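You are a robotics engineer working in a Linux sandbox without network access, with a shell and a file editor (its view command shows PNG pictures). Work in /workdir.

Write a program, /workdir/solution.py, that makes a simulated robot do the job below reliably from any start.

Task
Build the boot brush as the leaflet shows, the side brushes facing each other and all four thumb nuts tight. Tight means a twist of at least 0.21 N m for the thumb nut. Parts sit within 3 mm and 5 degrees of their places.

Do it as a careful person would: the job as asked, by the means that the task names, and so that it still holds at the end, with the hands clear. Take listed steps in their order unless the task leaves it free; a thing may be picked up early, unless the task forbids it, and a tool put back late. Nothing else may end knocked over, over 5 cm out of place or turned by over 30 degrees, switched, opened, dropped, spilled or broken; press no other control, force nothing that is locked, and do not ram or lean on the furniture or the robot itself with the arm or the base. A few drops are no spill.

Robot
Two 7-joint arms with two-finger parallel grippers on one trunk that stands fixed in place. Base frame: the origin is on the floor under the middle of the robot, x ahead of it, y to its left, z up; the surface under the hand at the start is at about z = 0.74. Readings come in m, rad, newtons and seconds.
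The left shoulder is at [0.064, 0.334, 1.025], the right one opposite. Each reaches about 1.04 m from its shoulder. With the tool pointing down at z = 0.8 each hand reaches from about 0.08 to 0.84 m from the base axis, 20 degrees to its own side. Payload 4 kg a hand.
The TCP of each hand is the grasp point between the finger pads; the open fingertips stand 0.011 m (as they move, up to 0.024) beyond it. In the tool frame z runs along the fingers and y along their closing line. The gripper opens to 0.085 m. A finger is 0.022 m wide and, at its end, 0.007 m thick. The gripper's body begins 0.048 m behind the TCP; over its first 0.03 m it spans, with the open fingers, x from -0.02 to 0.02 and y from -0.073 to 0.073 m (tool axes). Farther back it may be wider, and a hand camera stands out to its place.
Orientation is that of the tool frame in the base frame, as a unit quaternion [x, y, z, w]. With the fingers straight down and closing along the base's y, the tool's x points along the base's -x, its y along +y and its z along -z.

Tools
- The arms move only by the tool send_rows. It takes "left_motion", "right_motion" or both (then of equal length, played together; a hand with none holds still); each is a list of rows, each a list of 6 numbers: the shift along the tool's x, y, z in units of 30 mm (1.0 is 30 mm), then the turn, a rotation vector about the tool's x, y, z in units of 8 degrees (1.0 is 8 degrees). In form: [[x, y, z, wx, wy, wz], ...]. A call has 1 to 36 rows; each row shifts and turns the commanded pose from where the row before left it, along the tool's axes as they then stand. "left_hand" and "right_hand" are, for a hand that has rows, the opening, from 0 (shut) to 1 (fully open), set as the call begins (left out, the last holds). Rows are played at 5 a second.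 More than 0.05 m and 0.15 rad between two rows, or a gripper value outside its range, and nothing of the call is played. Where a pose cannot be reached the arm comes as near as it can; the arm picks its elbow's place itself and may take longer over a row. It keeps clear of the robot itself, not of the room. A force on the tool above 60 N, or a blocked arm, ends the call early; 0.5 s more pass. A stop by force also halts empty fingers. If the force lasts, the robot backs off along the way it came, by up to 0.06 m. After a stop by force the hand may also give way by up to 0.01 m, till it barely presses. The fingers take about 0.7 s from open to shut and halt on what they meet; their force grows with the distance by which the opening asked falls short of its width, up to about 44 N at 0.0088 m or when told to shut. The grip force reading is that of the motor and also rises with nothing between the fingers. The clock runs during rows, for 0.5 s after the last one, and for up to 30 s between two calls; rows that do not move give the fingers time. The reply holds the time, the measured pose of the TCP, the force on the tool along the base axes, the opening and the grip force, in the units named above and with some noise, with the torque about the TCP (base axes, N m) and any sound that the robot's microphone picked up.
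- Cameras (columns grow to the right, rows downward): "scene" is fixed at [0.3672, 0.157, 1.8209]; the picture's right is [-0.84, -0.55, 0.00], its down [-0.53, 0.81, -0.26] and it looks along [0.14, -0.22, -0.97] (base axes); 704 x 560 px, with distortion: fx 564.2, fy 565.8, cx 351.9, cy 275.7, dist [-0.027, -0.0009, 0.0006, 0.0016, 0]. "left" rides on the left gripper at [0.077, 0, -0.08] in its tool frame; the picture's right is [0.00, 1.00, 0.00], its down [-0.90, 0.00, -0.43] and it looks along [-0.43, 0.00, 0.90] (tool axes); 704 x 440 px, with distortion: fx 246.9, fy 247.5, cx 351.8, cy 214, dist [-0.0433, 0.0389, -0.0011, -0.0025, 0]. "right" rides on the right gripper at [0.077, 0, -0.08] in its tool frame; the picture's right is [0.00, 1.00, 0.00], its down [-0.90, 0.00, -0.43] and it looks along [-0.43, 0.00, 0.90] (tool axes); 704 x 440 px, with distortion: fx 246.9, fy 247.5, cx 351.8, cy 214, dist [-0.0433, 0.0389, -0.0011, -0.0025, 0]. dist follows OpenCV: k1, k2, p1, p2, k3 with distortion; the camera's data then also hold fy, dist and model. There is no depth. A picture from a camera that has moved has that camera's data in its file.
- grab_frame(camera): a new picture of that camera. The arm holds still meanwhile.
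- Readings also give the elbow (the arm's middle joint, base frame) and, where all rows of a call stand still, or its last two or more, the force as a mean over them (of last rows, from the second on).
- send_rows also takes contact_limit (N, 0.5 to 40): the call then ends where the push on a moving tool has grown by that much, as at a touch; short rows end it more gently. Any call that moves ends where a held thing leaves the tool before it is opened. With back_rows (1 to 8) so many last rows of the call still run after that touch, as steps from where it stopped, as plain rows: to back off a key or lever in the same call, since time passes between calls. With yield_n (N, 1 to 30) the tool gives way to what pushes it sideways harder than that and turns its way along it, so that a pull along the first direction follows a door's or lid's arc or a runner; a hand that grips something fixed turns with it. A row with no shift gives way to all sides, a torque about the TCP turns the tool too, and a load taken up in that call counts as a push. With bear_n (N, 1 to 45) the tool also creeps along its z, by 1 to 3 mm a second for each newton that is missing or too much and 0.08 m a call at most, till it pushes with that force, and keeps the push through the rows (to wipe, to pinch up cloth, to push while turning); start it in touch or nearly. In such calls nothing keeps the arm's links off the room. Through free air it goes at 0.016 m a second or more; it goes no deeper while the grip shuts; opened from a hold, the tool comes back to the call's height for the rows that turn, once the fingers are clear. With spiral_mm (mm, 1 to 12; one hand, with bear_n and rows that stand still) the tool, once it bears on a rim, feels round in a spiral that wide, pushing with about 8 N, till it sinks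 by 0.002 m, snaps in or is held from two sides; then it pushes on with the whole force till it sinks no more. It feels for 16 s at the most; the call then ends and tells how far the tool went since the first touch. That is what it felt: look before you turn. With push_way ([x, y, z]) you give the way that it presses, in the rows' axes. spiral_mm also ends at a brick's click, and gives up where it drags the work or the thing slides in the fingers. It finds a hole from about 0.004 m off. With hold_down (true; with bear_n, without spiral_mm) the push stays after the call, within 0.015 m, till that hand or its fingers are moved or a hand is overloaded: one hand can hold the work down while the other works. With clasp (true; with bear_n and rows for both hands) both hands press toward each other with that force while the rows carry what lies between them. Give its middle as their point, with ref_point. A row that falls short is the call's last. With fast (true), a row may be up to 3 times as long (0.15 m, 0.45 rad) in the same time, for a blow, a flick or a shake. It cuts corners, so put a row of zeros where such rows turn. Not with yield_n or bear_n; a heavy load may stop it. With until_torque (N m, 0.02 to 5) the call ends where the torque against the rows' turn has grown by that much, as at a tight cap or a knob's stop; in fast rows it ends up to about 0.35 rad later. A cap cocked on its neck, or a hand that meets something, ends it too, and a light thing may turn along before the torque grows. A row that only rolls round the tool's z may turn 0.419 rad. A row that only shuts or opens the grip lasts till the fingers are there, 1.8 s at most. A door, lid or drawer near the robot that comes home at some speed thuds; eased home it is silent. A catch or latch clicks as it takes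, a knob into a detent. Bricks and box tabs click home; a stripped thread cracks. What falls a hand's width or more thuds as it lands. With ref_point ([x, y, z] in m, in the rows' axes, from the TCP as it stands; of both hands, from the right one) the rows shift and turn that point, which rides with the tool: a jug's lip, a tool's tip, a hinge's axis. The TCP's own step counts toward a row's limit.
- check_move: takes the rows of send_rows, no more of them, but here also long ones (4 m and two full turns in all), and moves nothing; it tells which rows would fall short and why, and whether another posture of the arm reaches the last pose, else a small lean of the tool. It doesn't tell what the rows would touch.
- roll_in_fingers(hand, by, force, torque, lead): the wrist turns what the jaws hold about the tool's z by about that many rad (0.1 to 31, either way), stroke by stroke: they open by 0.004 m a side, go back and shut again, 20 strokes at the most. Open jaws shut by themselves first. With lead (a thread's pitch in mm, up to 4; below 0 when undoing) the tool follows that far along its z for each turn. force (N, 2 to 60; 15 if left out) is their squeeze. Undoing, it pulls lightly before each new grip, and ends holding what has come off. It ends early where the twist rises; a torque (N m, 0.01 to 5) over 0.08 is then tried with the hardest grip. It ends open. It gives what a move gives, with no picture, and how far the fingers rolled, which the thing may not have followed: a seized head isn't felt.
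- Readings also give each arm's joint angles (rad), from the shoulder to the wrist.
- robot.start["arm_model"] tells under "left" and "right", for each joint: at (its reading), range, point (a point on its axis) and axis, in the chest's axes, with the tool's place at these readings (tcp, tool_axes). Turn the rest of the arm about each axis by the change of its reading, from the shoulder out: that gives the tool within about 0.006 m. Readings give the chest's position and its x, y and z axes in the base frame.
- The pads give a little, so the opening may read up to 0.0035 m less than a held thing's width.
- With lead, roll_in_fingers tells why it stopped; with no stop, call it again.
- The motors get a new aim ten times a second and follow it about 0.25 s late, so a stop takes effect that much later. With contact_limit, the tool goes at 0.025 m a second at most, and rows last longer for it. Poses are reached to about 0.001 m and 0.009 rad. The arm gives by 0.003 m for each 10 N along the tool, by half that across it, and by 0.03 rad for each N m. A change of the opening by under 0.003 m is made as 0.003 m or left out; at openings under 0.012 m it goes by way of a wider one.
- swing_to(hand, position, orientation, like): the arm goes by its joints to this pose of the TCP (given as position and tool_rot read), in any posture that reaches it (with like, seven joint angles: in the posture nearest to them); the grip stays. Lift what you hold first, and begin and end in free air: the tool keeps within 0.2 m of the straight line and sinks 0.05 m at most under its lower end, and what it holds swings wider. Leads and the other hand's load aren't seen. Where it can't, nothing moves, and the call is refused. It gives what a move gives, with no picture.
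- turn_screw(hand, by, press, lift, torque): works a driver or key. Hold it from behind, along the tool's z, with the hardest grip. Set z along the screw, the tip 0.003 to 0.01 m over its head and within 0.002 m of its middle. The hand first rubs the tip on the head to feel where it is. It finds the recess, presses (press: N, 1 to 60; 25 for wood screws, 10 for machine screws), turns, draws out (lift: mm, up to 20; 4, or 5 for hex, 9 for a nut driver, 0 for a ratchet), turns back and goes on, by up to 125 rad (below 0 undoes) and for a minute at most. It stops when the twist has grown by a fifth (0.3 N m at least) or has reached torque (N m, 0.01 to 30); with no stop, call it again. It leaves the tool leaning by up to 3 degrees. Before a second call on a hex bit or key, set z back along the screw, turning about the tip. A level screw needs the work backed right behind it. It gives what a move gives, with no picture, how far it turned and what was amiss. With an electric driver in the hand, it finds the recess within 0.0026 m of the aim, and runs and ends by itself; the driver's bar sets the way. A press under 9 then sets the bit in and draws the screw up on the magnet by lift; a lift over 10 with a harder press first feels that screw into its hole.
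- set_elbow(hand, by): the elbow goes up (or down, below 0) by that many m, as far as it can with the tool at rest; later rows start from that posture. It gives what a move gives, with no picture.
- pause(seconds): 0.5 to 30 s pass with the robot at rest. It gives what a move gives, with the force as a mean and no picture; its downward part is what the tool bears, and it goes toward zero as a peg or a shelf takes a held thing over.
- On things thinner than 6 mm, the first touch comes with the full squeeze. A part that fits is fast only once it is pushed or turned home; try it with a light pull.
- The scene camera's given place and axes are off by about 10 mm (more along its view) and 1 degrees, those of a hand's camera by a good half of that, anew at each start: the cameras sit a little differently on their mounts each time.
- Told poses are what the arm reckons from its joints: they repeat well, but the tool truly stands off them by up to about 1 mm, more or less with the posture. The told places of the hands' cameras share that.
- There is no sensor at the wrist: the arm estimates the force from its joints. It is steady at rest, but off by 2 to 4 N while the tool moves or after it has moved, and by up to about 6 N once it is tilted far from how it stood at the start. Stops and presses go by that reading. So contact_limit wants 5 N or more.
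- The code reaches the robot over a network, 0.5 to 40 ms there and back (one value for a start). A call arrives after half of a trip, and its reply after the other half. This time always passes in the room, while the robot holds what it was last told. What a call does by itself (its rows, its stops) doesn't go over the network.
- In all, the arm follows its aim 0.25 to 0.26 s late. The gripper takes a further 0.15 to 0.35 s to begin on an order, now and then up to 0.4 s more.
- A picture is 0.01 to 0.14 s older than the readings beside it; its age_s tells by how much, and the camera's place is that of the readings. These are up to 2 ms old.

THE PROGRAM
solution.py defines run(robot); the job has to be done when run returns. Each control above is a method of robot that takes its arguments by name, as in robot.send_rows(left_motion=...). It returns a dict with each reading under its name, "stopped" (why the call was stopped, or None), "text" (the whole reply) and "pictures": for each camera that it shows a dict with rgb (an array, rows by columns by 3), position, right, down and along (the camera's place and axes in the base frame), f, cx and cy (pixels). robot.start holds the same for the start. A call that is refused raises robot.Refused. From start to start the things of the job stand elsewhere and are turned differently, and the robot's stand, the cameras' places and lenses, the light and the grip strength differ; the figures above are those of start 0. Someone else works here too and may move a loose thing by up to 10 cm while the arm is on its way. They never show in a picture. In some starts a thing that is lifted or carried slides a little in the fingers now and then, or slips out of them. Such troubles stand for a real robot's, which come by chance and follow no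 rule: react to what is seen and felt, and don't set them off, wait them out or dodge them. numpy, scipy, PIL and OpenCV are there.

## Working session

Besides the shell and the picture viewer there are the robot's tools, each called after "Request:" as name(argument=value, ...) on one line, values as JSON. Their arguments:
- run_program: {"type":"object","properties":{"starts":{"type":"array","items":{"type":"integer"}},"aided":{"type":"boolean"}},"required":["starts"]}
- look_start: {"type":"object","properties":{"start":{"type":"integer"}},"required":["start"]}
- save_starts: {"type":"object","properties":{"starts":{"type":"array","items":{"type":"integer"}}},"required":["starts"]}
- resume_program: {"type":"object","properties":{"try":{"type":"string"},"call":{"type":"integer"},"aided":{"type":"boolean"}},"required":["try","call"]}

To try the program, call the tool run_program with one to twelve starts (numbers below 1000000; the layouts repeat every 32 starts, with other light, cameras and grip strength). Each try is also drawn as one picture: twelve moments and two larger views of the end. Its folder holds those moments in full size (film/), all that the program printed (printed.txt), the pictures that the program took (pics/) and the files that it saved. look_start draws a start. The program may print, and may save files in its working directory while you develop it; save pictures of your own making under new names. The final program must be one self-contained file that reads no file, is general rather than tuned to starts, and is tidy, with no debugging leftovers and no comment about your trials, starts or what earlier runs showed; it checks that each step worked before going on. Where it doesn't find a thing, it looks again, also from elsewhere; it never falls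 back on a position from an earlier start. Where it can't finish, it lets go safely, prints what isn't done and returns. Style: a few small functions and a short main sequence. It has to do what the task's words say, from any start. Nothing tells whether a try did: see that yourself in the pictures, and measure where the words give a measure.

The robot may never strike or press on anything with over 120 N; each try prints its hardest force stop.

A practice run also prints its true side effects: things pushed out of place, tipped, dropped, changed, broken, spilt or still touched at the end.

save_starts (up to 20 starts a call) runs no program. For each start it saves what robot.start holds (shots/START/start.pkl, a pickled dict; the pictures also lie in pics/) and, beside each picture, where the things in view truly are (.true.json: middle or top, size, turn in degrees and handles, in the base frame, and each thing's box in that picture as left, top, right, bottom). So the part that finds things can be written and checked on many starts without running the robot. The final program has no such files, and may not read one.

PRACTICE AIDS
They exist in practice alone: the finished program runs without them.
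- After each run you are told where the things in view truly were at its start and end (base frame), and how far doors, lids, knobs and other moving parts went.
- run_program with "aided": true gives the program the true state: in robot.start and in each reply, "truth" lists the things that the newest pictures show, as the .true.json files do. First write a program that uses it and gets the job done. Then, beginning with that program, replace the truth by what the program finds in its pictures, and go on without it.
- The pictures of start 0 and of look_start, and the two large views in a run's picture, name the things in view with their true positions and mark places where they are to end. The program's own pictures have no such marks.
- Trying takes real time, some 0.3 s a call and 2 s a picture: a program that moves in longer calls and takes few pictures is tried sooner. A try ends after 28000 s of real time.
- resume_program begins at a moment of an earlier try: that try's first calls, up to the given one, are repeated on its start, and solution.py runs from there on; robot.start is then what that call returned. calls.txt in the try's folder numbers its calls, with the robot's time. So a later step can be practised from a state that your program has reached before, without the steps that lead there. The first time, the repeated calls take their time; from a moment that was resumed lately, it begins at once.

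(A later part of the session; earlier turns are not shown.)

```bash
cd /workdir; cat dev/src/25_maps.py dev/src/30_vision.py
```

```text
# ---------------------------------------------------------------- maps of the table

CELL = 2 * MM
GRID = (700, 900)
GRID_CORNER = np.array([0, -0.9])
TALLEST = 0.28


def cells(points):
    index = np.clip(((points[..., :2] - GRID_CORNER) / CELL).astype(np.int32), 0, np.subtract(GRID, 1))
    return index[..., 0], index[..., 1]


def heights_of(things):
    """A map of how high these things stand."""
    heights = np.full(GRID, TABLE, np.float32)
    shapes = [apply(thing.pose, solid.corners) for thing in things for solid in thing.kind.solids]
    for corners in sorted(shapes, key=lambda corners: corners[:, 2].max()):
        cv2.fillConvexPoly(heights, cv2.convexHull(np.stack(cells(corners)[::-1], 1).astype(np.int32)), corners[:, 2].max())
    return heights


def foreign_heights(mask):
    """A map of how high what covers these cells may stand. The leaflet is the tallest, and leans back from its near edge."""
    depth = cv2.dilate(np.cumsum(mask, axis=0, dtype=np.float32) * CELL, np.ones((1, 41)))
    return TABLE + mask * np.minimum(30 * MM + 2 * depth, TALLEST)


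def widened(heights, margin):
    size = 1 + 2 * round(margin / CELL)
    return cv2.dilate(heights, cv2.getStructuringElement(cv2.MORPH_ELLIPSE, (size, size)))


def opened(mask, margin):
    """The mask without what is narrower than twice the margin."""
    return widened(1 - widened((~mask).astype(np.uint8), margin), margin) > 0


# ---------------------------------------------------------------- vision

CAMERA = pose((0.077, 0, -0.08), (0, -25.5 * DEG, 0)) @ spin(np.pi / 2)
ON_TABLE = np.array([10 * MM, 10 * MM, 0, 0, 0, 10 * DEG])
BASE_ROUGH = np.array([2.5 * MM, 2.5 * MM, 1 * MM, 0.1 * DEG, 0.1 * DEG, 1 * DEG])
BASE_FINE = np.array([1 * MM, 1 * MM, 0.7 * MM, 0.1 * DEG, 0.1 * DEG, 0.3 * DEG])
STEPS = np.diag([6 * MM] * 3 + [8 * DEG] * 3)
BURNT_OUT = 249


def agreement_table():
    """How well each seen colour (column) speaks for a shape's colour (row)."""
    table = np.full((HOLE + 1, HOLE + 1), -1.0)
    np.fill_diagonal(table, 1)
    for drawn, seen, value in [(BLACK, WOOD, 0.5), (BLACK, WHITE, 0), (BLACK, BLUE, -0.4), (BLACK, RUST, 0),
                               (RUST, WOOD, 0.2), (RUST, BLACK, 0.5), (RUST, BLUE, -0.4), (RUST, WHITE, 0),
                               (WOOD, WHITE, 0.2), (WOOD, RUST, 0), (WOOD, BLACK, -0.3), (WOOD, BRASS, -0.3),
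                               (BRASS, BLACK, 0), (BRASS, WOOD, 0.6), (BRASS, WHITE, 0.4), (BRASS, GREEN, 0),
                               (BRASS, RUST, 0), (GREEN, BLACK, 0.3), (GREEN, WHITE, 0), (WHITE, WOOD, -0.3),
                               (STEEL, WHITE, 1), (STEEL, BLUE, -0.2)]:
        table[drawn, seen] = value
    table[HOLE] = 0.5
    table[HOLE, [BLUE, GREEN]] = 0
    table[:, UNSEEN] = table[UNSEEN] = 0
    return table


AGREEMENT = agreement_table()


def colours_of(rgb):
    """Names each pixel's colour. The blue table is the reference for light and colour cast; beyond it, all is UNSEEN."""
    logs = np.log(cv2.GaussianBlur(rgb.astype(np.float32), (0, 0), 0.7) + 8)
    red, green, blue = logs.transpose(2, 0, 1)
    tones = np.dstack([red - blue, green - (red + blue) / 2, logs.mean(2)])
    lit = tones[tones[..., 2] > np.percentile(tones[..., 2], 45)]
    table = np.median(lit[lit[:, 0] < np.percentile(lit[:, 0], 4) + 0.1], axis=0)
    warm, greenish, light = (tones - table).transpose(2, 0, 1)
    rules = [((light < -1.35) & (warm < 1), BLACK),
             ((warm > 0.4) & (greenish > 0.06 + 0.08 * warm) & (warm + light / 4 > 0.4), BRASS),
             ((warm < 0.5) & (greenish > 0.05) & (light < 0), GREEN),
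             ((warm < 0.15) & (red < np.log(BURNT_OUT + 8)), BLUE), ((light < -0.95) & (warm < 0.9), BLACK),
             (warm + 2 * np.maximum(greenish, 0) < 0.48, WHITE), (warm < 1, WOOD)]
    colours = np.select(*zip(*rules), RUST).astype(np.uint8)
    return colours * outline_of(cv2.erode(np.isin(colours, (BLUE, GREEN)).astype(np.uint8), np.ones((9, 9))), 9)


def outline_of(mask, pen=1):
    """The mask's convex hull, filled."""
    hull = np.zeros(mask.shape, np.uint8)
    if mask.any():
        cv2.fillConvexPoly(hull, cv2.convexHull(cv2.findNonZero(mask.astype(np.uint8))), 1)
    return cv2.dilate(hull, np.ones((pen, pen)))


class View:
    """A hand camera's picture, with the tool's pose as it was taken."""

    def __init__(self, hand, picture):
        self.hand, self.rgb = hand, picture["rgb"].astype(np.float32)
        self.focal = np.array([picture["f"], picture["fy"]])
        self.centre = np.array([picture["cx"], picture["cy"]])
        self.lens = np.array(picture["dist"], float)
        axes = Rotation.from_matrix(np.c_[picture["right"], picture["down"], picture["along"]])
        self.tool = pose(hand.pose[:3, 3], axes.as_rotvec()) @ pose(turn=-turn_of(CAMERA))
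        self.colours = colours_of(picture["rgb"])
        self.fingers = fingers(hand.width)

    @property
    def camera(self):
        return self.tool @ self.hand.mount

    @property
    def load(self):
        return carried(self.tool, [self.hand.load] if self.hand.load else [])

    def distort(self, flat):
        k1, k2, p1, p2, k3 = self.lens
        x, y = flat.T
        r = np.minimum(x * x + y * y, 2.5)
        gain = 1 + r * (k1 + r * (k2 + r * k3))
        return np.c_[x * gain + 2 * p1 * x * y + p2 * (r + 2 * x * x), y * gain + 2 * p2 * x * y + p1 * (r + 2 * y * y)]

    def pixels(self, local):
        """The pixels of points that are given in the camera's frame."""
        flat = np.clip(local[:, :2] / np.maximum(local[:, 2:], 5 * MM), -8, 8)
        return self.distort(flat) * self.focal + self.centre

    def project(self, points):
        return self.pixels(apply(inv(self.camera), points))

    def on_level(self, pixels, z):
        """Where the rays of these pixels meet the height z."""
        seen = (np.asarray(pixels, float) - self.centre) / self.focal
        flat = seen.copy()
        for _ in range(15):
            flat += 0.7 * (seen - self.distort(flat))
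        rays = np.c_[flat, np.ones(len(flat))] @ self.camera[:3, :3].T
        eye = self.camera[:3, 3]
        return eye + rays * ((z - eye[2]) / np.minimum(rays[:, 2:], -0.05))

    def draw(self, solids, frame):
        """The solids' colours as the camera would see them, and the window of the picture that they lie in."""
        local = apply(inv(self.camera) @ frame, np.concatenate([solid.corners for solid in solids]))
        pixels, ranges = self.pixels(local), norm(local, axis=1)
        limits = self.colours.shape[::-1]
        low = np.clip(pixels.min(0) - 6, 0, np.subtract(limits, 1)).astype(int)
        high = np.clip(pixels.max(0) + 7, low + 1, limits).astype(int)
        drawing = np.zeros((high - low)[::-1], np.uint8)
        ends = np.cumsum([len(solid.corners) for solid in solids])
        spans = [(slice(end - len(solid.corners), end), solid.colour) for end, solid in zip(ends, solids) if solid.colour]
        for span, colour in sorted(spans, key=lambda item: -ranges[item[0]].max()):
            cv2.fillConvexPoly(drawing, cv2.convexHull(((pixels[span] - low) * 16).astype(np.int32)), colour, shift=4)
        return drawing, (slice(low[1], high[1]), slice(low[0], high[0]))

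    def without(self, things=(), margin=2):
        """The picture's colours, with the fingers and these things made UNSEEN."""
        cover = np.zeros_like(self.colours)
        for solids, frame in [(self.fingers, self.tool)] + [(thing.kind.solids, thing.pose) for thing in things]:
            drawing, window = self.draw(solids, frame)
            cover[window] |= drawing
        return np.where(cv2.dilate(cover, np.ones((2 * margin + 1,) * 2, np.uint8)) > 0, UNSEEN, self.colours)


def climb(score, frame, steps, pivot, rounds):
    """Moves the frame, by ever smaller multiples of the steps, to where the score is highest. Gives both."""
    best, offset = score(frame), np.zeros(6)
    for scale in 0.5 ** np.arange(rounds):
        for _ in range(6):
            before = best
            for step, sign in product(steps, (scale, -scale)):
                value = score(nudged(frame, offset + sign * step, pivot))
                if value > best:
                    best, offset = value, offset + sign * step
            if best == before:
                break
    return nudged(frame, offset, pivot), best


def match_colours(view, colours, kind, frame, steps, pivot, rounds=4):
    """Moves the shape to where its colours agree best with the picture."""
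    def score(trial):
        drawing, window = view.draw(kind.solids, trial)
        return AGREEMENT[drawing, colours[window]].sum() * norm(apply(trial, kind.middle) - view.camera[:3, 3]) ** 1.5

    return climb(score, frame, steps, pivot, rounds)


def likeness(view, colours, kind, frame):
    """The shape's agreement with the picture (up to 1), the share of it that is seen, and the share of ground round it."""
    drawing, window = view.draw(kind.solids, frame)
    seen = colours[window]
    inside = (drawing > 0) & (seen != UNSEEN)
    near, far = (cv2.dilate(drawing, np.ones((size, size), np.uint8)) > 0 for size in (5, 11))
    ring = seen[far & ~near & (seen != UNSEEN)]
    whole = cv2.contourArea(cv2.convexHull(view.project(apply(frame, kind.corners)).astype(np.float32)))
    return (AGREEMENT[drawing, seen].sum() / max(inside.sum(), 1), inside.sum() / max(whole, 1),
            np.isin(ring, (BLUE, GREEN)).sum() / max(len(ring), 1))


def edges_in_sight(view, kind, frame, others):
    """The samples of the shape's edges that show in the picture, their pixels and their outward directions there."""
    eye = apply(inv(frame), view.camera[:3, 3])
    edges = kind.edges
    facing = [((eye - edges[:, :3]) * edges[:, k:k + 3]).sum(1) > 0 for k in (6, 9)]
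    shows = (facing[0] != facing[1]) | (facing[0] & (edges[:, 13] > 0))
    edges = edges[np.where(np.isin(edges[:, 12], (HOLE, UNSEEN)), facing[1], shows)]
    for solids, place in [(kind.solids, frame), (view.fingers, view.tool)] + [(o.kind.solids, o.pose) for o in others]:
        into = inv(place) @ frame
        for solid in solids:
            if solid.colour not in (HOLE, UNSEEN) and len(edges):
                edges = edges[~solid.hides(apply(into, edges[:, :3]), apply(into, eye))]
    pixels = view.project(apply(frame, edges[:, :3]))
    along = unit(view.project(apply(frame, edges[:, :3] + 0.2 * MM * edges[:, 3:6])) - pixels)
    inside = ((pixels > 8) & (pixels < np.subtract(view.colours.shape[::-1], 9))).all(1)
    return edges[inside], pixels[inside], (along[:, ::-1] * (1, -1))[inside]


def seek_edges(view, pixels, normals, reach):
    """How far off, along its normal, the picture's edge lies from each pixel, and how clear that edge is."""
    offsets = np.arange(-reach - 2, reach + 2.01, 0.25)
    profile = 0
    for aside in (-0.8, 0, 0.8):
        spots = (pixels + aside * normals[:, ::-1] * (1, -1))[:, None] + offsets[:, None] * normals[:, None]
        profile = profile + cv2.remap(view.rgb, spots.astype(np.float32), None, cv2.INTER_CUBIC) / 3
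    slope, offsets = norm(profile[:, 4:] - profile[:, :-4], axis=2), offsets[2:-2]
    peaks = (slope >= np.roll(slope, 1, 1)) & (slope >= np.roll(slope, -1, 1)) & (abs(offsets) <= reach)
    merit = np.where(peaks, np.sqrt(slope) * np.exp(-0.7 * (offsets / reach) ** 2), 0)
    best = merit.argmax(1)
    strength = np.where(merit.max(1) > 0, slope[np.arange(len(best)), best], 0)
    weights = np.maximum(slope - 0.7 * strength[:, None], 0) * (abs(offsets - offsets[best, None]) <= 1.25)
    return weights @ offsets / np.maximum(weights.sum(1), 1e-9), np.clip((strength - 3) / 12, 0, 1)


def edge_pairs(view, kind, frame, others, reach):
    """Points on the shape's edges, the pixels where they are found, the normals there, and weights."""
    edges, pixels, normals = edges_in_sight(view, kind, frame, others)
    offsets, weights = seek_edges(view, pixels, normals, reach) if len(edges) else (np.zeros(0), np.zeros(0))
    return edges[:, :3], pixels + offsets[:, None] * normals, normals, weights


def solve(misses, weights, guess, spread, tolerance):
    """Robust least squares over the pixel misses; the spread says how far each unknown may be from zero."""
    free = np.flatnonzero(spread)
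    for _ in range(4):
        miss = misses(guess)
        slopes = np.array([(misses(guess + 1e-5 * np.eye(len(guess))[k]) - miss) / 1e-5 for k in free])
        trust = weights / (1 + (miss / tolerance) ** 2) ** 2
        prior = 1 / spread[free] ** 2
        guess = guess.copy()
        guess[free] -= np.linalg.solve((slopes * trust) @ slopes.T + np.diag(prior),
                                       (slopes * trust) @ miss + prior * guess[free])
    return guess


def edge_misses(views, pairs, frame):
    """By how many pixels the shape's edges, in this pose, miss those that were found."""
    return np.concatenate([((view.project(apply(frame, points)) - found) * normals).sum(1)
                           for view, (points, found, normals, _) in zip(views, pairs)])


def fit_edges(views, kind, frame, spread, pivot=None, others=(), reaches=(4, 2.5, 1.5)):
    """Fits the shape's edges to the pictures. Gives its pose and the share of its edges that are found in place."""
    pivot = pose(frame[:3, 3]) if pivot is None else pivot
    step = np.zeros(6)

    def misses(trial):
        return edge_misses(views, pairs, nudged(frame, trial, pivot))

    for reach in reaches:
        pairs = [edge_pairs(view, kind, nudged(frame, step, pivot), others, reach) for view in views]
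        weights = np.concatenate([pair[3] for pair in pairs])
        if len(weights) < 8:
            return frame, 0.0
        step = solve(misses, weights, step, spread, 0.6 * reach)
    return nudged(frame, step, pivot), np.mean((abs(misses(step)) < 0.8) & (weights > 0.2))


def best_shift(view, kind, frame, shifts, others=()):
    """The shape's pose after that one of the shifts which lays most of its edges on the picture's, best on the ground's."""
    edges, _, normals = edges_in_sight(view, kind, frame, others)
    ground = np.isin(view.colours, (BLUE, GREEN)).astype(np.float32)

    def cover(shift):
        local = apply(inv(view.camera) @ pose(shift) @ frame, edges[:, :3])
        pixels = view.pixels(local)
        offsets, clarity = seek_edges(view, pixels, normals, 1.5)
        sides = cv2.remap(ground, np.float32([pixels - 3 * normals, pixels + 3 * normals]), None, cv2.INTER_LINEAR)
        return ((clarity * np.exp(-offsets ** 2) + 0.5 * abs(sides[0] - sides[1]) - 0.5) / local[:, 2]).sum()

    return pose(max(shifts, key=cover)) @ frame if len(edges) else frame


def shows_bar_end(grip):
    """Whether the mud bar's end on the camera's side lies well inside the picture with this grip."""
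    ends = apply(inv(grip @ CAMERA), [(x * MM, 0, 54 * MM) for x in (-80, 80)])
    return (ends[:, 1] > -0.8 * ends[:, 2]).all()


def bar_slide(view, frame):
    """How far the mud bar, seen edge on, lies along itself from this pose: where the strip on its edge ends, and its chamfer."""
    way = np.sign(view.tool[:3, 0] @ frame[:3, 0])
    shifts = np.arange(-13, 12, 0.2)

    def steps(x, z):
        spots = [view.project(apply(frame, [np.multiply((way * (x + shift), y, z), MM) for shift in shifts]))
                 for y in (-0.6, -0.3, 0, 0.3, 0.6)]
        strip = np.median(cv2.remap(view.rgb, np.float32(spots), None, cv2.INTER_LINEAR), axis=0)
        return np.sqrt(norm(strip[4:] - strip[:-4], axis=1))

    end, chamfer = steps(68.3, 54), steps(70, 52)
    return way * shifts[10 + np.argmax((end + 0.7 * chamfer)[8:] - np.maximum.accumulate(end)[:-8])] * MM


def table_steps(kind):
    return STEPS[[0, 1, 5] if kind.period else [0, 1]]


def blobs(view, colours, kind, z):
    """The middles, at height z, of the patches that may be of this kind: by its own colour first, then by like ones."""
    metres = (view.camera[2, 3] - z) / view.focal[0]
    gap = np.ones((1 + 2 * int(3 * MM / metres),) * 2, np.uint8)
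    found = []
    for least in (1, 0.4):
        mask = cv2.morphologyEx((AGREEMENT[kind.colour, colours] >= least).astype(np.uint8), cv2.MORPH_CLOSE, gap)
        for outline in cv2.findContours(cv2.morphologyEx(mask, cv2.MORPH_OPEN, gap), cv2.RETR_EXTERNAL, cv2.CHAIN_APPROX_SIMPLE)[0]:
            moments = cv2.moments(view.on_level(outline[:, 0], z)[:, None, :2].astype(np.float32))
            if 0.2 < moments["m00"] / np.prod(kind.size[:2]) < 12:
                middle = np.array([moments["m10"], moments["m01"]]) / moments["m00"]
                if all(norm(middle - other) > 8 * MM for other in found):
                    found.append(middle)
    return found


def match_any(view, colours, kind, frames):
    """The best match of the shape's colours, starting from each of these poses on the table."""
    def matched(frame, rounds):
        return match_colours(view, colours, kind, frame, table_steps(kind), pose(apply(frame, kind.middle)), rounds)

    def best_of(starts):
        rough = sorted((matched(frame, 1) for frame in starts), key=lambda trial: -trial[1])[:2]
        return max((matched(frame, 4) for frame, _ in rough), key=lambda trial: trial[1])[0]

    best = best_of(frames)
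    if kind is SOLE:    # a match may catch some rows of bristles off
        best = best_of([best @ pose((x * MM, 0, 0)) for x in range(-32, 33, 8)])
    return best


def all_headings(kind):
    return np.arange(0, kind.period or 0.1, 20 * DEG)


@dataclass
class Sighting:
    pose: np.ndarray
    edges: float    # the share of its edges that are found in place
    colour: float
    seen: float
    ground: float

    @property
    def sure(self):
        return min(self.edges, self.seen) > 0.5 and self.colour > 0.3 and self.edges + self.colour + self.ground > 2.05


def sight(view, kind, middle, headings, others, known=()):
    """The best fit of a thing that rests on the table near this place, or near a pose in which it is known."""
    colours, sightings = view.without(others), []
    matches = [match_any(view, colours, kind, [kind.resting(middle, angle, roll) for angle in headings]) for roll in kind.rolls]
    for frame in [*known, *matches]:
        frame, edges = fit_edges([view], kind, frame, ON_TABLE * (1, 1, 1, 1, 1, kind.period > 0), others=others)
        sightings.append(Sighting(frame, edges, *likeness(view, colours, kind, frame)))
    return max(sightings, key=lambda sighting: sighting.edges + sighting.colour)


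def fit_nearby(view, shape, frame, shifts, pivot, others):
    """The best of the edge fits that start from the base's pose, shifted these ways."""
    return max((fit_edges([view], shape, pose((x, y, 0)) @ frame, BASE_ROUGH, pivot, others, (5, 3, 1.5)) for x, y in shifts),
               key=lambda fit: fit[1])


def fit_base(view, colours, shape, middle, lift):
    """The best fit of the base near this place and this far over the table. Its pins and posts tell which way it lies."""
    rough = match_any(view, colours, shape, [raised(shape.resting(middle, angle), lift) for angle in all_headings(shape)])
    pivot = pose(apply(rough, shape.middle))
    loose = np.array([10 * MM, 10 * MM, 6 * MM, 0.7 * DEG, 0.7 * DEG, 5 * DEG])
    fits = []
    for angle, steps in product(np.arange(4) * np.pi / 2, (STEPS[[0, 1, 5]], STEPS[[0, 1, 2, 5]])):
        frame = match_colours(view, colours, shape, pivot @ spin(angle) @ inv(pivot) @ rough, steps, pivot)[0]
        fits.append(fit_edges([view], shape, frame, loose, reaches=(6, 4, 2.5, 1.5)))
    return max(fits, key=lambda fit: fit[1])


def find_base(view, shape=BASE, hints=()):
    """The base's pose in one picture, or None. To a camera that is not calibrated it may seem too high or too low."""
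    colours = view.without(margin=12)
    best, most = None, 0.65
    for lift in np.array([0, 12, -12, 24, -24]) * MM:
        for middle in [*hints, *blobs(view, colours, shape, TABLE + PLATE * MM + lift)]:
            frame, edges = fit_base(view, colours, shape, middle, lift)
            if edges > most:
                best, most = frame, edges
        if most > 0.75:
            break
    return best


def fit_mount(views, bases):
    """The camera's true place on the hand, the base's pose and the miss in pixels, from a first fit in each view."""
    base = levelled(bases[0], TABLE)
    spread = np.r_[[8 * MM] * 3, [0.7 * DEG] * 3, 30 * MM, 30 * MM, 0, 0, 0, 5 * DEG]
    step, told = np.zeros(12), views[0].hand.mount

    def misses(trial):
        mount, frame = told @ pose(trial[:3], trial[3:6]), base @ pose(trial[6:9], trial[9:])
        return np.concatenate([((view.pixels(apply(inv(view.tool @ mount) @ frame, points)) - found) * normals).sum(1)
                               for view, (points, found, normals, _) in zip(views, pairs)])

    pairs = [edge_pairs(view, BASE, frame, (), 1.5) for view, frame in zip(views, bases)]
    for tolerance in (30, 5, 1.5, 1):
        step = solve(misses, np.concatenate([pair[3] for pair in pairs]), step, spread, tolerance)
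    return told @ pose(step[:3], step[3:6]), base @ pose(step[6:9], step[9:]), np.median(abs(misses(step)))
```

```bash
cd /workdir; cat dev/src/40_arm.py dev/src/60_bench.py
```

```text
# ---------------------------------------------------------------- arms

UPPER_ARM, FOREARM, WRIST_TO_TCP = 0.4208, 0.3144, 0.3095
REACH = 0.727
FULL_OPENING = 0.085
CARRY_LEVEL = TABLE + 116 * MM
WIDE_GAP, PICK_GAP, PLACE_GAP = 14 * MM, 8 * MM, 4 * MM
STILL = [0.0] * 6


def leaning(tools):
    """How far tools stand off the downward direction."""
    return np.arccos(np.clip(-tools[..., 2, 2], -1, 1))


def lean_of(tool):
    """The rotation vector that leans a tool from straight down to how it stands."""
    return unit(np.cross((0, 0, -1), tool[:3, 2])) * leaning(tool)


def yaw_of(tool):
    return heading(pose(turn=-lean_of(tool)) @ tool @ DOWN)


def tool_at(position, yaw, lean=(0, 0, 0)):
    return pose(position, lean) @ spin(yaw) @ DOWN


class Hand:
    """One arm with its gripper and its camera."""

    def __init__(self, robot, side):
        self.robot, self.side, self.reading = robot, side, robot.start
        self.sign = 1 if side == "left" else -1
        point = robot.start["arm_model"][side]["point"]
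        self.shoulder = np.add(robot.start["chest position"], (*point[0][:2], point[1][2]))
        self.mount = CAMERA
        self.load = None                                # the part that it holds, with its pose in the tool's frame
        self.lost = None                                # the part that it let slip, where it was held last
        self.skyline = np.full(GRID, CARRY_LEVEL)       # the heights at which it passes over everything

    def read(self, name):
        return np.array(self.reading[f"{self.side}_{name}"])

    @property
    def pose(self):
        return pose(self.read("position"), Rotation.from_quat(self.read("tool_rot")).as_rotvec())

    @property
    def width(self):
        return float(self.read("width"))

    def posture(self, tools):
        """For tool poses, with the elbow up: the wrist's distance from the shoulder, its bend and its roll."""
        along, across = tools[..., :3, 2], tools[..., :3, 0]
        wrist = tools[..., :3, 3] - WRIST_TO_TCP * along - self.shoulder
        distance, outward = norm(wrist, axis=-1, keepdims=True), unit(wrist)
        upward = unit((0, 0, 1) - outward * outward[..., 2:])
        cosine = np.clip((distance ** 2 + FOREARM ** 2 - UPPER_ARM ** 2) / (2 * distance * FOREARM), -1, 1)
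        forearm = outward * cosine - upward * np.sqrt(1 - cosine ** 2)
        roll = np.arctan2((forearm * np.cross(along, across)).sum(-1), (forearm * across).sum(-1))
        return distance[..., 0], np.arccos(np.clip((forearm * along).sum(-1), -1, 1)), -self.sign * roll

    def reaches(self, tools):
        """Which of these tool poses the arm takes with room left in its joints."""
        distance, bend, roll = self.posture(tools)
        ahead = tools[..., 0, 3] - WRIST_TO_TCP * tools[..., 0, 2]
        return ((0.32 < distance) & (distance < REACH) & (ahead > 0.27) & (0.4 < bend) & (bend < 1.85)
                & (-2.4 < roll) & (roll < 2.9) & (self.sign * tools[..., 1, 3] > -0.3))

    def strain(self, tools):
        """A small cost for tool poses near the ends of the arm's reach and of the wrist's roll."""
        distance, _, roll = self.posture(tools)
        return 8 * np.maximum(distance - 0.69, 0) + 0.02 * (roll - 0.3) ** 2

    def within_reach(self, tool):
        """The tool pose, drawn in toward the shoulder on its level if it is too far."""
        wrist = tool[:3, 3] - WRIST_TO_TCP * tool[:3, 2] - self.shoulder
        excess = norm(wrist[:2]) - np.sqrt(max(REACH ** 2 - wrist[2] ** 2, 0.01))
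        return pose((*(-max(excess, 0) * unit(wrist[:2])), 0)) @ tool

    def rolled(self, tool, roll):
        """The tool pose, turned about its own z to this angle of the last joint."""
        return tool @ spin(self.sign * (roll - self.posture(tool)[2]))

    def send(self, rows, width=None, **options):
        """Plays the rows and tells why they were stopped, if they were."""
        if width is not None:
            options[f"{self.side}_hand"] = float(np.clip(width / FULL_OPENING, 0, 1))
        for first in range(0, len(rows), 36):
            self.reading = self.robot.send_rows(**{f"{self.side}_motion": rows[first:first + 36]}, **options)
            if self.reading["stopped"]:
                break
        stopped = self.reading["stopped"]
        if self.load and stopped:
            self.reading = self.robot.pause(seconds=0.8)
        if self.load and self.width < 2 * MM:
            self.lost, self.load = carried(self.pose, [self.load])[0], None
            raise Setback(f"the {self.lost.kind.name} slipped out of the fingers")
        return stopped

    def rows(self, waypoints, stride=40 * MM):
        """Rows that lead in straight lines from where the tool is through the waypoints."""
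        rows, here = [], self.pose
        for target in waypoints:
            shift, turn = target[:3, 3] - here[:3, 3], turn_of(inv(here) @ target)
            count = int(max(1, np.ceil(norm(shift) / stride), np.ceil(norm(turn) / 0.14)))
            for _ in range(count):
                local = here[:3, :3].T @ shift / count
                rows.append([*map(float, local / (30 * MM)), *map(float, turn / count / (8 * DEG))])
                here = here @ pose(local, turn / count)
        return rows

    def move(self, *waypoints, stride=40 * MM, width=None, **options):
        return self.send(self.rows(waypoints, stride) + [STILL], width, **options)

    def grip(self, width):
        self.send([STILL] * 5, width)

    def headroom(self, tool):
        """How far the tool has to rise from this pose for the hand and its load to pass over everything."""
        points = hand_points(self.width if self.load else 0)
        if self.load:
            points = np.r_[points, apply(self.load.pose, self.load.kind.corners)]
        points = apply(tool, points)
        return max((self.skyline[cells(points)] - points[:, 2]).max(), 0)

    def aloft(self, tool):
        return self.within_reach(raised(tool, self.headroom(tool)))

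    def route(self, target):
        """Waypoints to the target: up, across with the wrist rolling the way that it can, and down."""
        ends = [self.aloft(self.pose), self.aloft(target)]
        wrists = [tool[:3, 3] - WRIST_TO_TCP * tool[:3, 2] for tool in ends]
        bearings = [np.arctan2(*(wrist - self.shoulder)[1::-1]) for wrist in wrists]
        expected = bearings[1] - bearings[0] - self.sign * (self.posture(ends[1])[2] - self.read("joint angles")[6])
        turn = expected + wrap(yaw_of(ends[1]) - yaw_of(ends[0]) - expected)
        leans = [lean_of(tool) for tool in ends]
        count = int(1 + max(norm(ends[1][:3, 3] - ends[0][:3, 3]) / (36 * MM), (abs(turn) + norm(leans[1] - leans[0])) / 0.135))
        across = []
        for share in np.arange(1, count) / count:
            tool = tool_at((0, 0, 0), yaw_of(ends[0]) + share * turn, leans[0] + share * (leans[1] - leans[0]))
            tool[:3, 3] = wrists[0] + share * (wrists[1] - wrists[0]) + WRIST_TO_TCP * tool[:3, 2]
            tool[2, 3] = ends[0][2, 3] + share * (ends[1][2, 3] - ends[0][2, 3])
            across.append(self.aloft(tool))
        return [ends[0], *across, ends[1], target]

    def travel(self, target, width=None):
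        """Goes to the target through free air."""
        for _ in range(2):
            beside = is_near(raised(self.pose, target[2, 3] - self.pose[2, 3]), target, 8 * MM, 5 * DEG)
            stopped = self.move(*([target] if beside else self.route(target)), stride=(25 if self.load else 40) * MM, width=width)
            if stopped:
                raise Setback(f"the {self.side} arm was stopped on its way: {stopped}")
            if is_near(self.pose, target, 4 * MM, 2 * DEG):
                return
        raise Setback(f"the {self.side} arm fell short of its goal")

    def settle(self, target):
        """Goes to a target close by, and again while it stands beside it, as the joints do not follow the smallest steps."""
        for _ in range(4):
            self.move(target)
            if norm(self.pose[:2, 3] - target[:2, 3]) < 0.5 * MM:
                break

    def rise(self):
        self.move(self.aloft(raised(self.pose, 20 * MM)))

    def park(self):
        """Goes aside, and into the posture with the elbow up that all plans reckon with."""
        berth = self.rolled(tool_at((0.48, self.sign * 0.53, 1.05), 0), 0.3)
        if not is_near(self.pose, berth, 30 * MM, np.pi):
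            self.move(*self.route(berth))
        joints = self.read("joint angles")
        if joints[1] < 0.1 or abs(joints[2]) > 1.5 or not is_near(self.pose, berth, 30 * MM, np.pi):
            self.reading = self.robot.swing_to(hand=self.side, position=berth[:3, 3].tolist(),
                                               orientation=Rotation.from_matrix(berth[:3, :3]).as_quat().tolist(),
                                               like=[self.sign * 0.45, 0.45, 0, 1.4, 0, 1.3, 0.3])

    def seize(self, kind, grip, tool, width, gap):
        """Shuts the fingers on the part that has this grip at this tool pose, or opens them again if it is not there."""
        self.grip(0)
        if abs(self.width - width) < 2.5 * MM:
            self.load = Thing(kind, pose((inv(self.pose) @ tool)[:3, 3] * (1, 0, 1)) @ inv(grip))
        else:
            self.grip(max(width, self.width) + 2 * gap)

    def release(self, gap=PLACE_GAP):
        self.load = None
        self.grip(self.width + 2 * gap)

    def look(self):
        return View(self, self.robot.grab_frame(camera=self.side)["pictures"][self.side])


# ---------------------------------------------------------------- the bench

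LOOKOUTS = [(0.5, 0.3, 0), (0.7, 0.3, 25), (0.45, 0.05, 0), (0.62, 0.05, 25), (0.42, 0.55, 0), (0.65, 0.55, 25)]


class Bench:
    """The two hands, and what is known of the things on the table."""

    def __init__(self, robot):
        self.hands = [Hand(robot, "left"), Hand(robot, "right")]
        self.base = None
        self.fitted = {}                        # by the numbers of their seats: the parts, with their poses in the base's frame
        self.loose = []
        self.strays = []                        # parts that have to be found again, where they were known last
        self.table = np.zeros(GRID, bool)
        self.foreign = heights_of([])           # of what is no part of the job

    def things(self, but=None):
        return [self.base] + carried(self.base.pose, self.fitted.values()) + [thing for thing in self.loose if thing is not but]

    def heights(self, but=None):
        return np.maximum(self.foreign, heights_of(self.things(but)))

    def missing(self):
        """The kinds of which not all are accounted for, the most striking first."""
        known = [thing.kind for thing in self.things() + self.strays + [hand.load for hand in self.hands] if thing]
        return [kind for kind in (SIDE, SOLE, BLOCK if BAR in known else RACK, NUT, SPACER) if known.count(kind) < kind.count]

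    def lift_out(self, part):
        """Takes a loose part off the list, and gives it; of the mud bar, its block stays."""
        self.loose.remove(part)
        if part.kind is not RACK:
            return part
        self.loose.append(Thing(BLOCK, part.pose))
        return Thing(BAR, part.pose)

    def other(self, hand):
        return self.hands[hand is self.hands[0]]

    def call(self, hand):
        """Makes room for this hand."""
        if self.base:
            hand.skyline = self.other(hand).skyline = widened(np.maximum(self.heights() + 8 * MM, CARRY_LEVEL), 40 * MM)
        self.other(hand).park()

    def views_from(self, lookouts):
        for hand in self.hands:
            self.call(hand)
            for x, y, lean in lookouts:
                hand.travel(tool_at((x, hand.sign * y, 1.03), np.pi, (0, -lean * DEG, 0)), FULL_OPENING)
                yield hand.look()

    def views_round(self, place, height, rolls=(2.5, 1, -0.5, -2)):
        """Pictures of a place from all sides, by the hand that is nearer."""
        hand = min(self.hands, key=lambda hand: norm(hand.shoulder[:2] - place[:2]))
        self.call(hand)
        above = hand.within_reach(tool_at((max(place[0], 0.42), place[1], TABLE + height), 0))
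        for roll in rolls:
            hand.travel(hand.aloft(hand.rolled(above, roll) @ pose((30 * MM, 0, 0))), FULL_OPENING)
            yield hand.look()

    def survey(self):
        """Finds the base, calibrates both cameras on it and then finds everything else."""
        views, self.loose = [], []
        self.hands[0].park()
        for lookouts in (LOOKOUTS[:2], LOOKOUTS[2:4], LOOKOUTS[4:]):
            views += self.views_from(lookouts)
            if any(map(self.place_base, views)):
                break
        else:
            raise Setback("the base is nowhere to be seen")
        for hand in self.hands[::-1]:
            views += self.calibrate(hand)
        for kind, view in product(self.missing(), views):
            self.discover(view, kind)
        self.map_table(views)
        self.search()
        return True

    def place_base(self, view):
        """Finds the base in this picture: near where it was, else anywhere. Tells whether it is there."""
        shape, frame, edges = assembly(self.fitted.values()), None, 0
        if self.base:
            frame, edges = fit_nearby(view, shape, self.base.pose, product((0, -6 * MM, 6 * MM), repeat=2), None, self.loose)
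        if edges < 0.65:
            frame = find_base(view, shape, [self.base.middle] if self.base else [])
        if frame is not None:
            self.base = Thing(BASE, levelled(frame, TABLE))
        return frame is not None

    def seek_base(self):
        if not any(map(self.place_base, chain(self.views_round(self.base.middle, 0.2), self.views_from(LOOKOUTS)))):
            raise Setback("the base is nowhere to be seen")

    def calibrate(self, hand):
        """Finds where the camera truly sits on the hand, from pictures of the base with the wrist rolled round."""
        self.call(hand)
        above = hand.within_reach(tool_at((*self.base.middle[:2], TABLE + 0.17), 0))
        aside = hand.within_reach(pose((-0.03, hand.sign * 0.12, 0.03)) @ above)
        views = []
        for tool, roll in [(aside, 2.5), (above, 2.5), (above, 1), (above, -0.5), (above, -2), (aside, -2)]:
            hand.travel(hand.rolled(tool, roll))
            views.append(hand.look())
        found = [(view, frame) for view, frame in zip(views, map(find_base, views)) if frame is not None]
        mount, frame, miss = fit_mount(*zip(*found)) if len(found) > 3 else (None, None, np.inf)
        if miss > 0.5:
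            raise Setback(f"the {hand.side} camera could not be calibrated")
        hand.mount, self.base.pose = mount, frame
        return views

    def map_table(self, views):
        """Marks the table, and what hides it from all sides and is no part of the job."""
        places = np.c_[np.indices(GRID).reshape(2, -1).T * CELL + GRID_CORNER, np.full(np.prod(GRID), TABLE)]
        bare = opened(np.any([cv2.remap(view.without(), view.project(places).reshape(*GRID, 2).astype(np.float32), None,
                                        cv2.INTER_NEAREST) == BLUE for view in views], axis=0), 10 * MM)
        known = widened(heights_of(self.things()), 15 * MM) > TABLE + MM
        self.table = ~opened(~bare & ~known, 40 * MM)
        self.foreign = foreign_heights(opened((outline_of(bare) > 0) & ~bare & ~known, 25 * MM))

    def discover(self, view, kind):
        """Adds the upright things of this kind that the picture shows and that are not known yet."""
        for _ in range(kind.count):
            others = self.things() + view.load
            middles = blobs(view, view.without(others), kind, TABLE + kind.middle[2]) if kind in self.missing() else []
            sightings = (sight(view, kind, middle, all_headings(kind), others) for middle in middles
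                         if norm(middle - view.camera[:2, 3]) < 0.4)
            found = next((sighting for sighting in sightings if sighting.sure), None)
            if not found:
                return
            self.loose.append(Thing(kind, found.pose))
            self.foreign[widened(heights_of(self.loose[-1:]), 30 * MM) > TABLE + MM] = TABLE

    def observe(self, view):
        """Brings the things that stand on the table up to date with a picture."""
        for thing in [thing for thing in self.loose if thing.upright and thing.kind is not BAR]:
            others = self.things(but=thing) + view.load
            colour, seen, _ = likeness(view, view.without(others), thing.kind, thing.pose)
            if seen > 0.5 and norm(thing.middle[:2] - view.camera[:2, 3]) < 0.3:
                sighting = sight(view, thing.kind, thing.middle, [heading(thing.pose)], others, [thing.pose])
                if sighting.sure:
                    thing.pose = sighting.pose
                elif colour < 0.1:
                    self.loose.remove(thing)
        for kind in self.missing():
            self.discover(view, kind)

    def traces(self, views):
        screen = widened(np.maximum(self.foreign, TABLE + 2 * MM * ~self.table), 10 * MM)
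        return [Trace(view, self.things(), screen) for view in views]

    def track_down(self, stray, place):
        """Looks round this place for a part that may lie anyhow, even on a seat. Tells whether it is found."""
        kind, views = stray.kind, list(self.views_round(place, 0.15 + 0.25 * stray.kind.size[0]))
        seats = {number: self.base.pose @ seat for number, (wanted, seat) in enumerate(SEATS)
                 if wanted is kind and number not in self.fitted and all(earlier in self.fitted for earlier in range(number)
                                                                         if SEATS[earlier][0] is not kind)}
        racks = [thing.pose for thing in self.loose if kind is BAR and thing.kind is BLOCK]
        frame = locate(self.traces(views), kind, [stray.pose, *seats.values(), *racks], self.things())
        if frame is None:
            return False
        self.strays.remove(stray)
        for number, seat in seats.items():
            if kind.coincides(frame, seat, 2.5 * MM, 4 * DEG):
                self.fitted[number] = Thing(*SEATS[number])
                return True
        self.loose.append(Thing(kind, frame))
        return True

    def search(self):
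        """Looks from one place after another till everything is accounted for."""
        for stray in list(self.strays):
            self.track_down(stray, stray.middle)
        views = []
        for lookouts in (LOOKOUTS[:2], LOOKOUTS[2:4], LOOKOUTS[4:]):
            unseen = self.views_from(lookouts)
            while (self.missing() or self.strays) and (view := next(unseen, None)):
                self.observe(view)
                views.append(view)
        self.strays += [Thing(kind, np.eye(4)) for kind in self.missing() if kind not in (RACK, BLOCK)]
        for stray in list(self.strays):
            any(self.track_down(stray, place) for place in islice(likely_places(self.traces(views), stray.kind), 2))

    def clearance(self, but=None):
        """A map of how far each place is from the nearest thing or edge of the table."""
        return cv2.distanceTransform(np.uint8(self.table & (self.heights(but) < TABLE + MM)), cv2.DIST_L2, 5) * CELL

    def free_places(self, kind):
        """Places on the table where a part has room all round, those near both shoulders first."""
        places = np.array(list(product(np.arange(0.36, 0.8, 0.02), np.arange(-0.6, 0.61, 0.02))))
        room = self.clearance()[cells(places)] - norm(kind.size[:2]) / 2
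        costs = norm(places - (0.4, 0), axis=1) - 4 * np.minimum(room, 40 * MM)
        return [places[k] for k in np.argsort(costs) if room[k] > 10 * MM]

    def way_out(self, part):
        """The shifts that lead a part, step by step and round everything else, to the nearest handy place with room."""
        shifts = np.moveaxis(np.mgrid[-40:41, -40:41, :1][..., 0], 0, -1) * 10 * MM
        points = apply(part.pose, part.kind.skin) + shifts[:, :, None]
        room = self.clearance(but=part)[cells(points)].min(-1)
        sunk = np.where(self.table, self.heights(but=part), np.inf)[cells(points)] > points[..., 2] + 2 * MM
        handy = np.any([norm((part.middle + shifts - hand.shoulder)[..., :2], axis=-1) < 0.66 for hand in self.hands], axis=0)
        tolls = 1 + 2 * (room < 10 * MM) + 1000 * sunk.mean(-1)
        costs = np.where(handy & (room > 25 * MM) & (norm(shifts, axis=-1) > 30 * MM), 0, 1e6)
        for _ in range(80):
            costs = np.minimum(costs, tolls + cv2.erode(costs, np.ones((3, 3))))
        way = [(40, 40)]
        while 0 < costs[way[-1]] < 1e6:
            way.append(min(product(*(range(max(k - 1, 0), min(k + 2, 81)) for k in way[-1])), key=costs.__getitem__))
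        return [shifts[cell] for cell in way]
```

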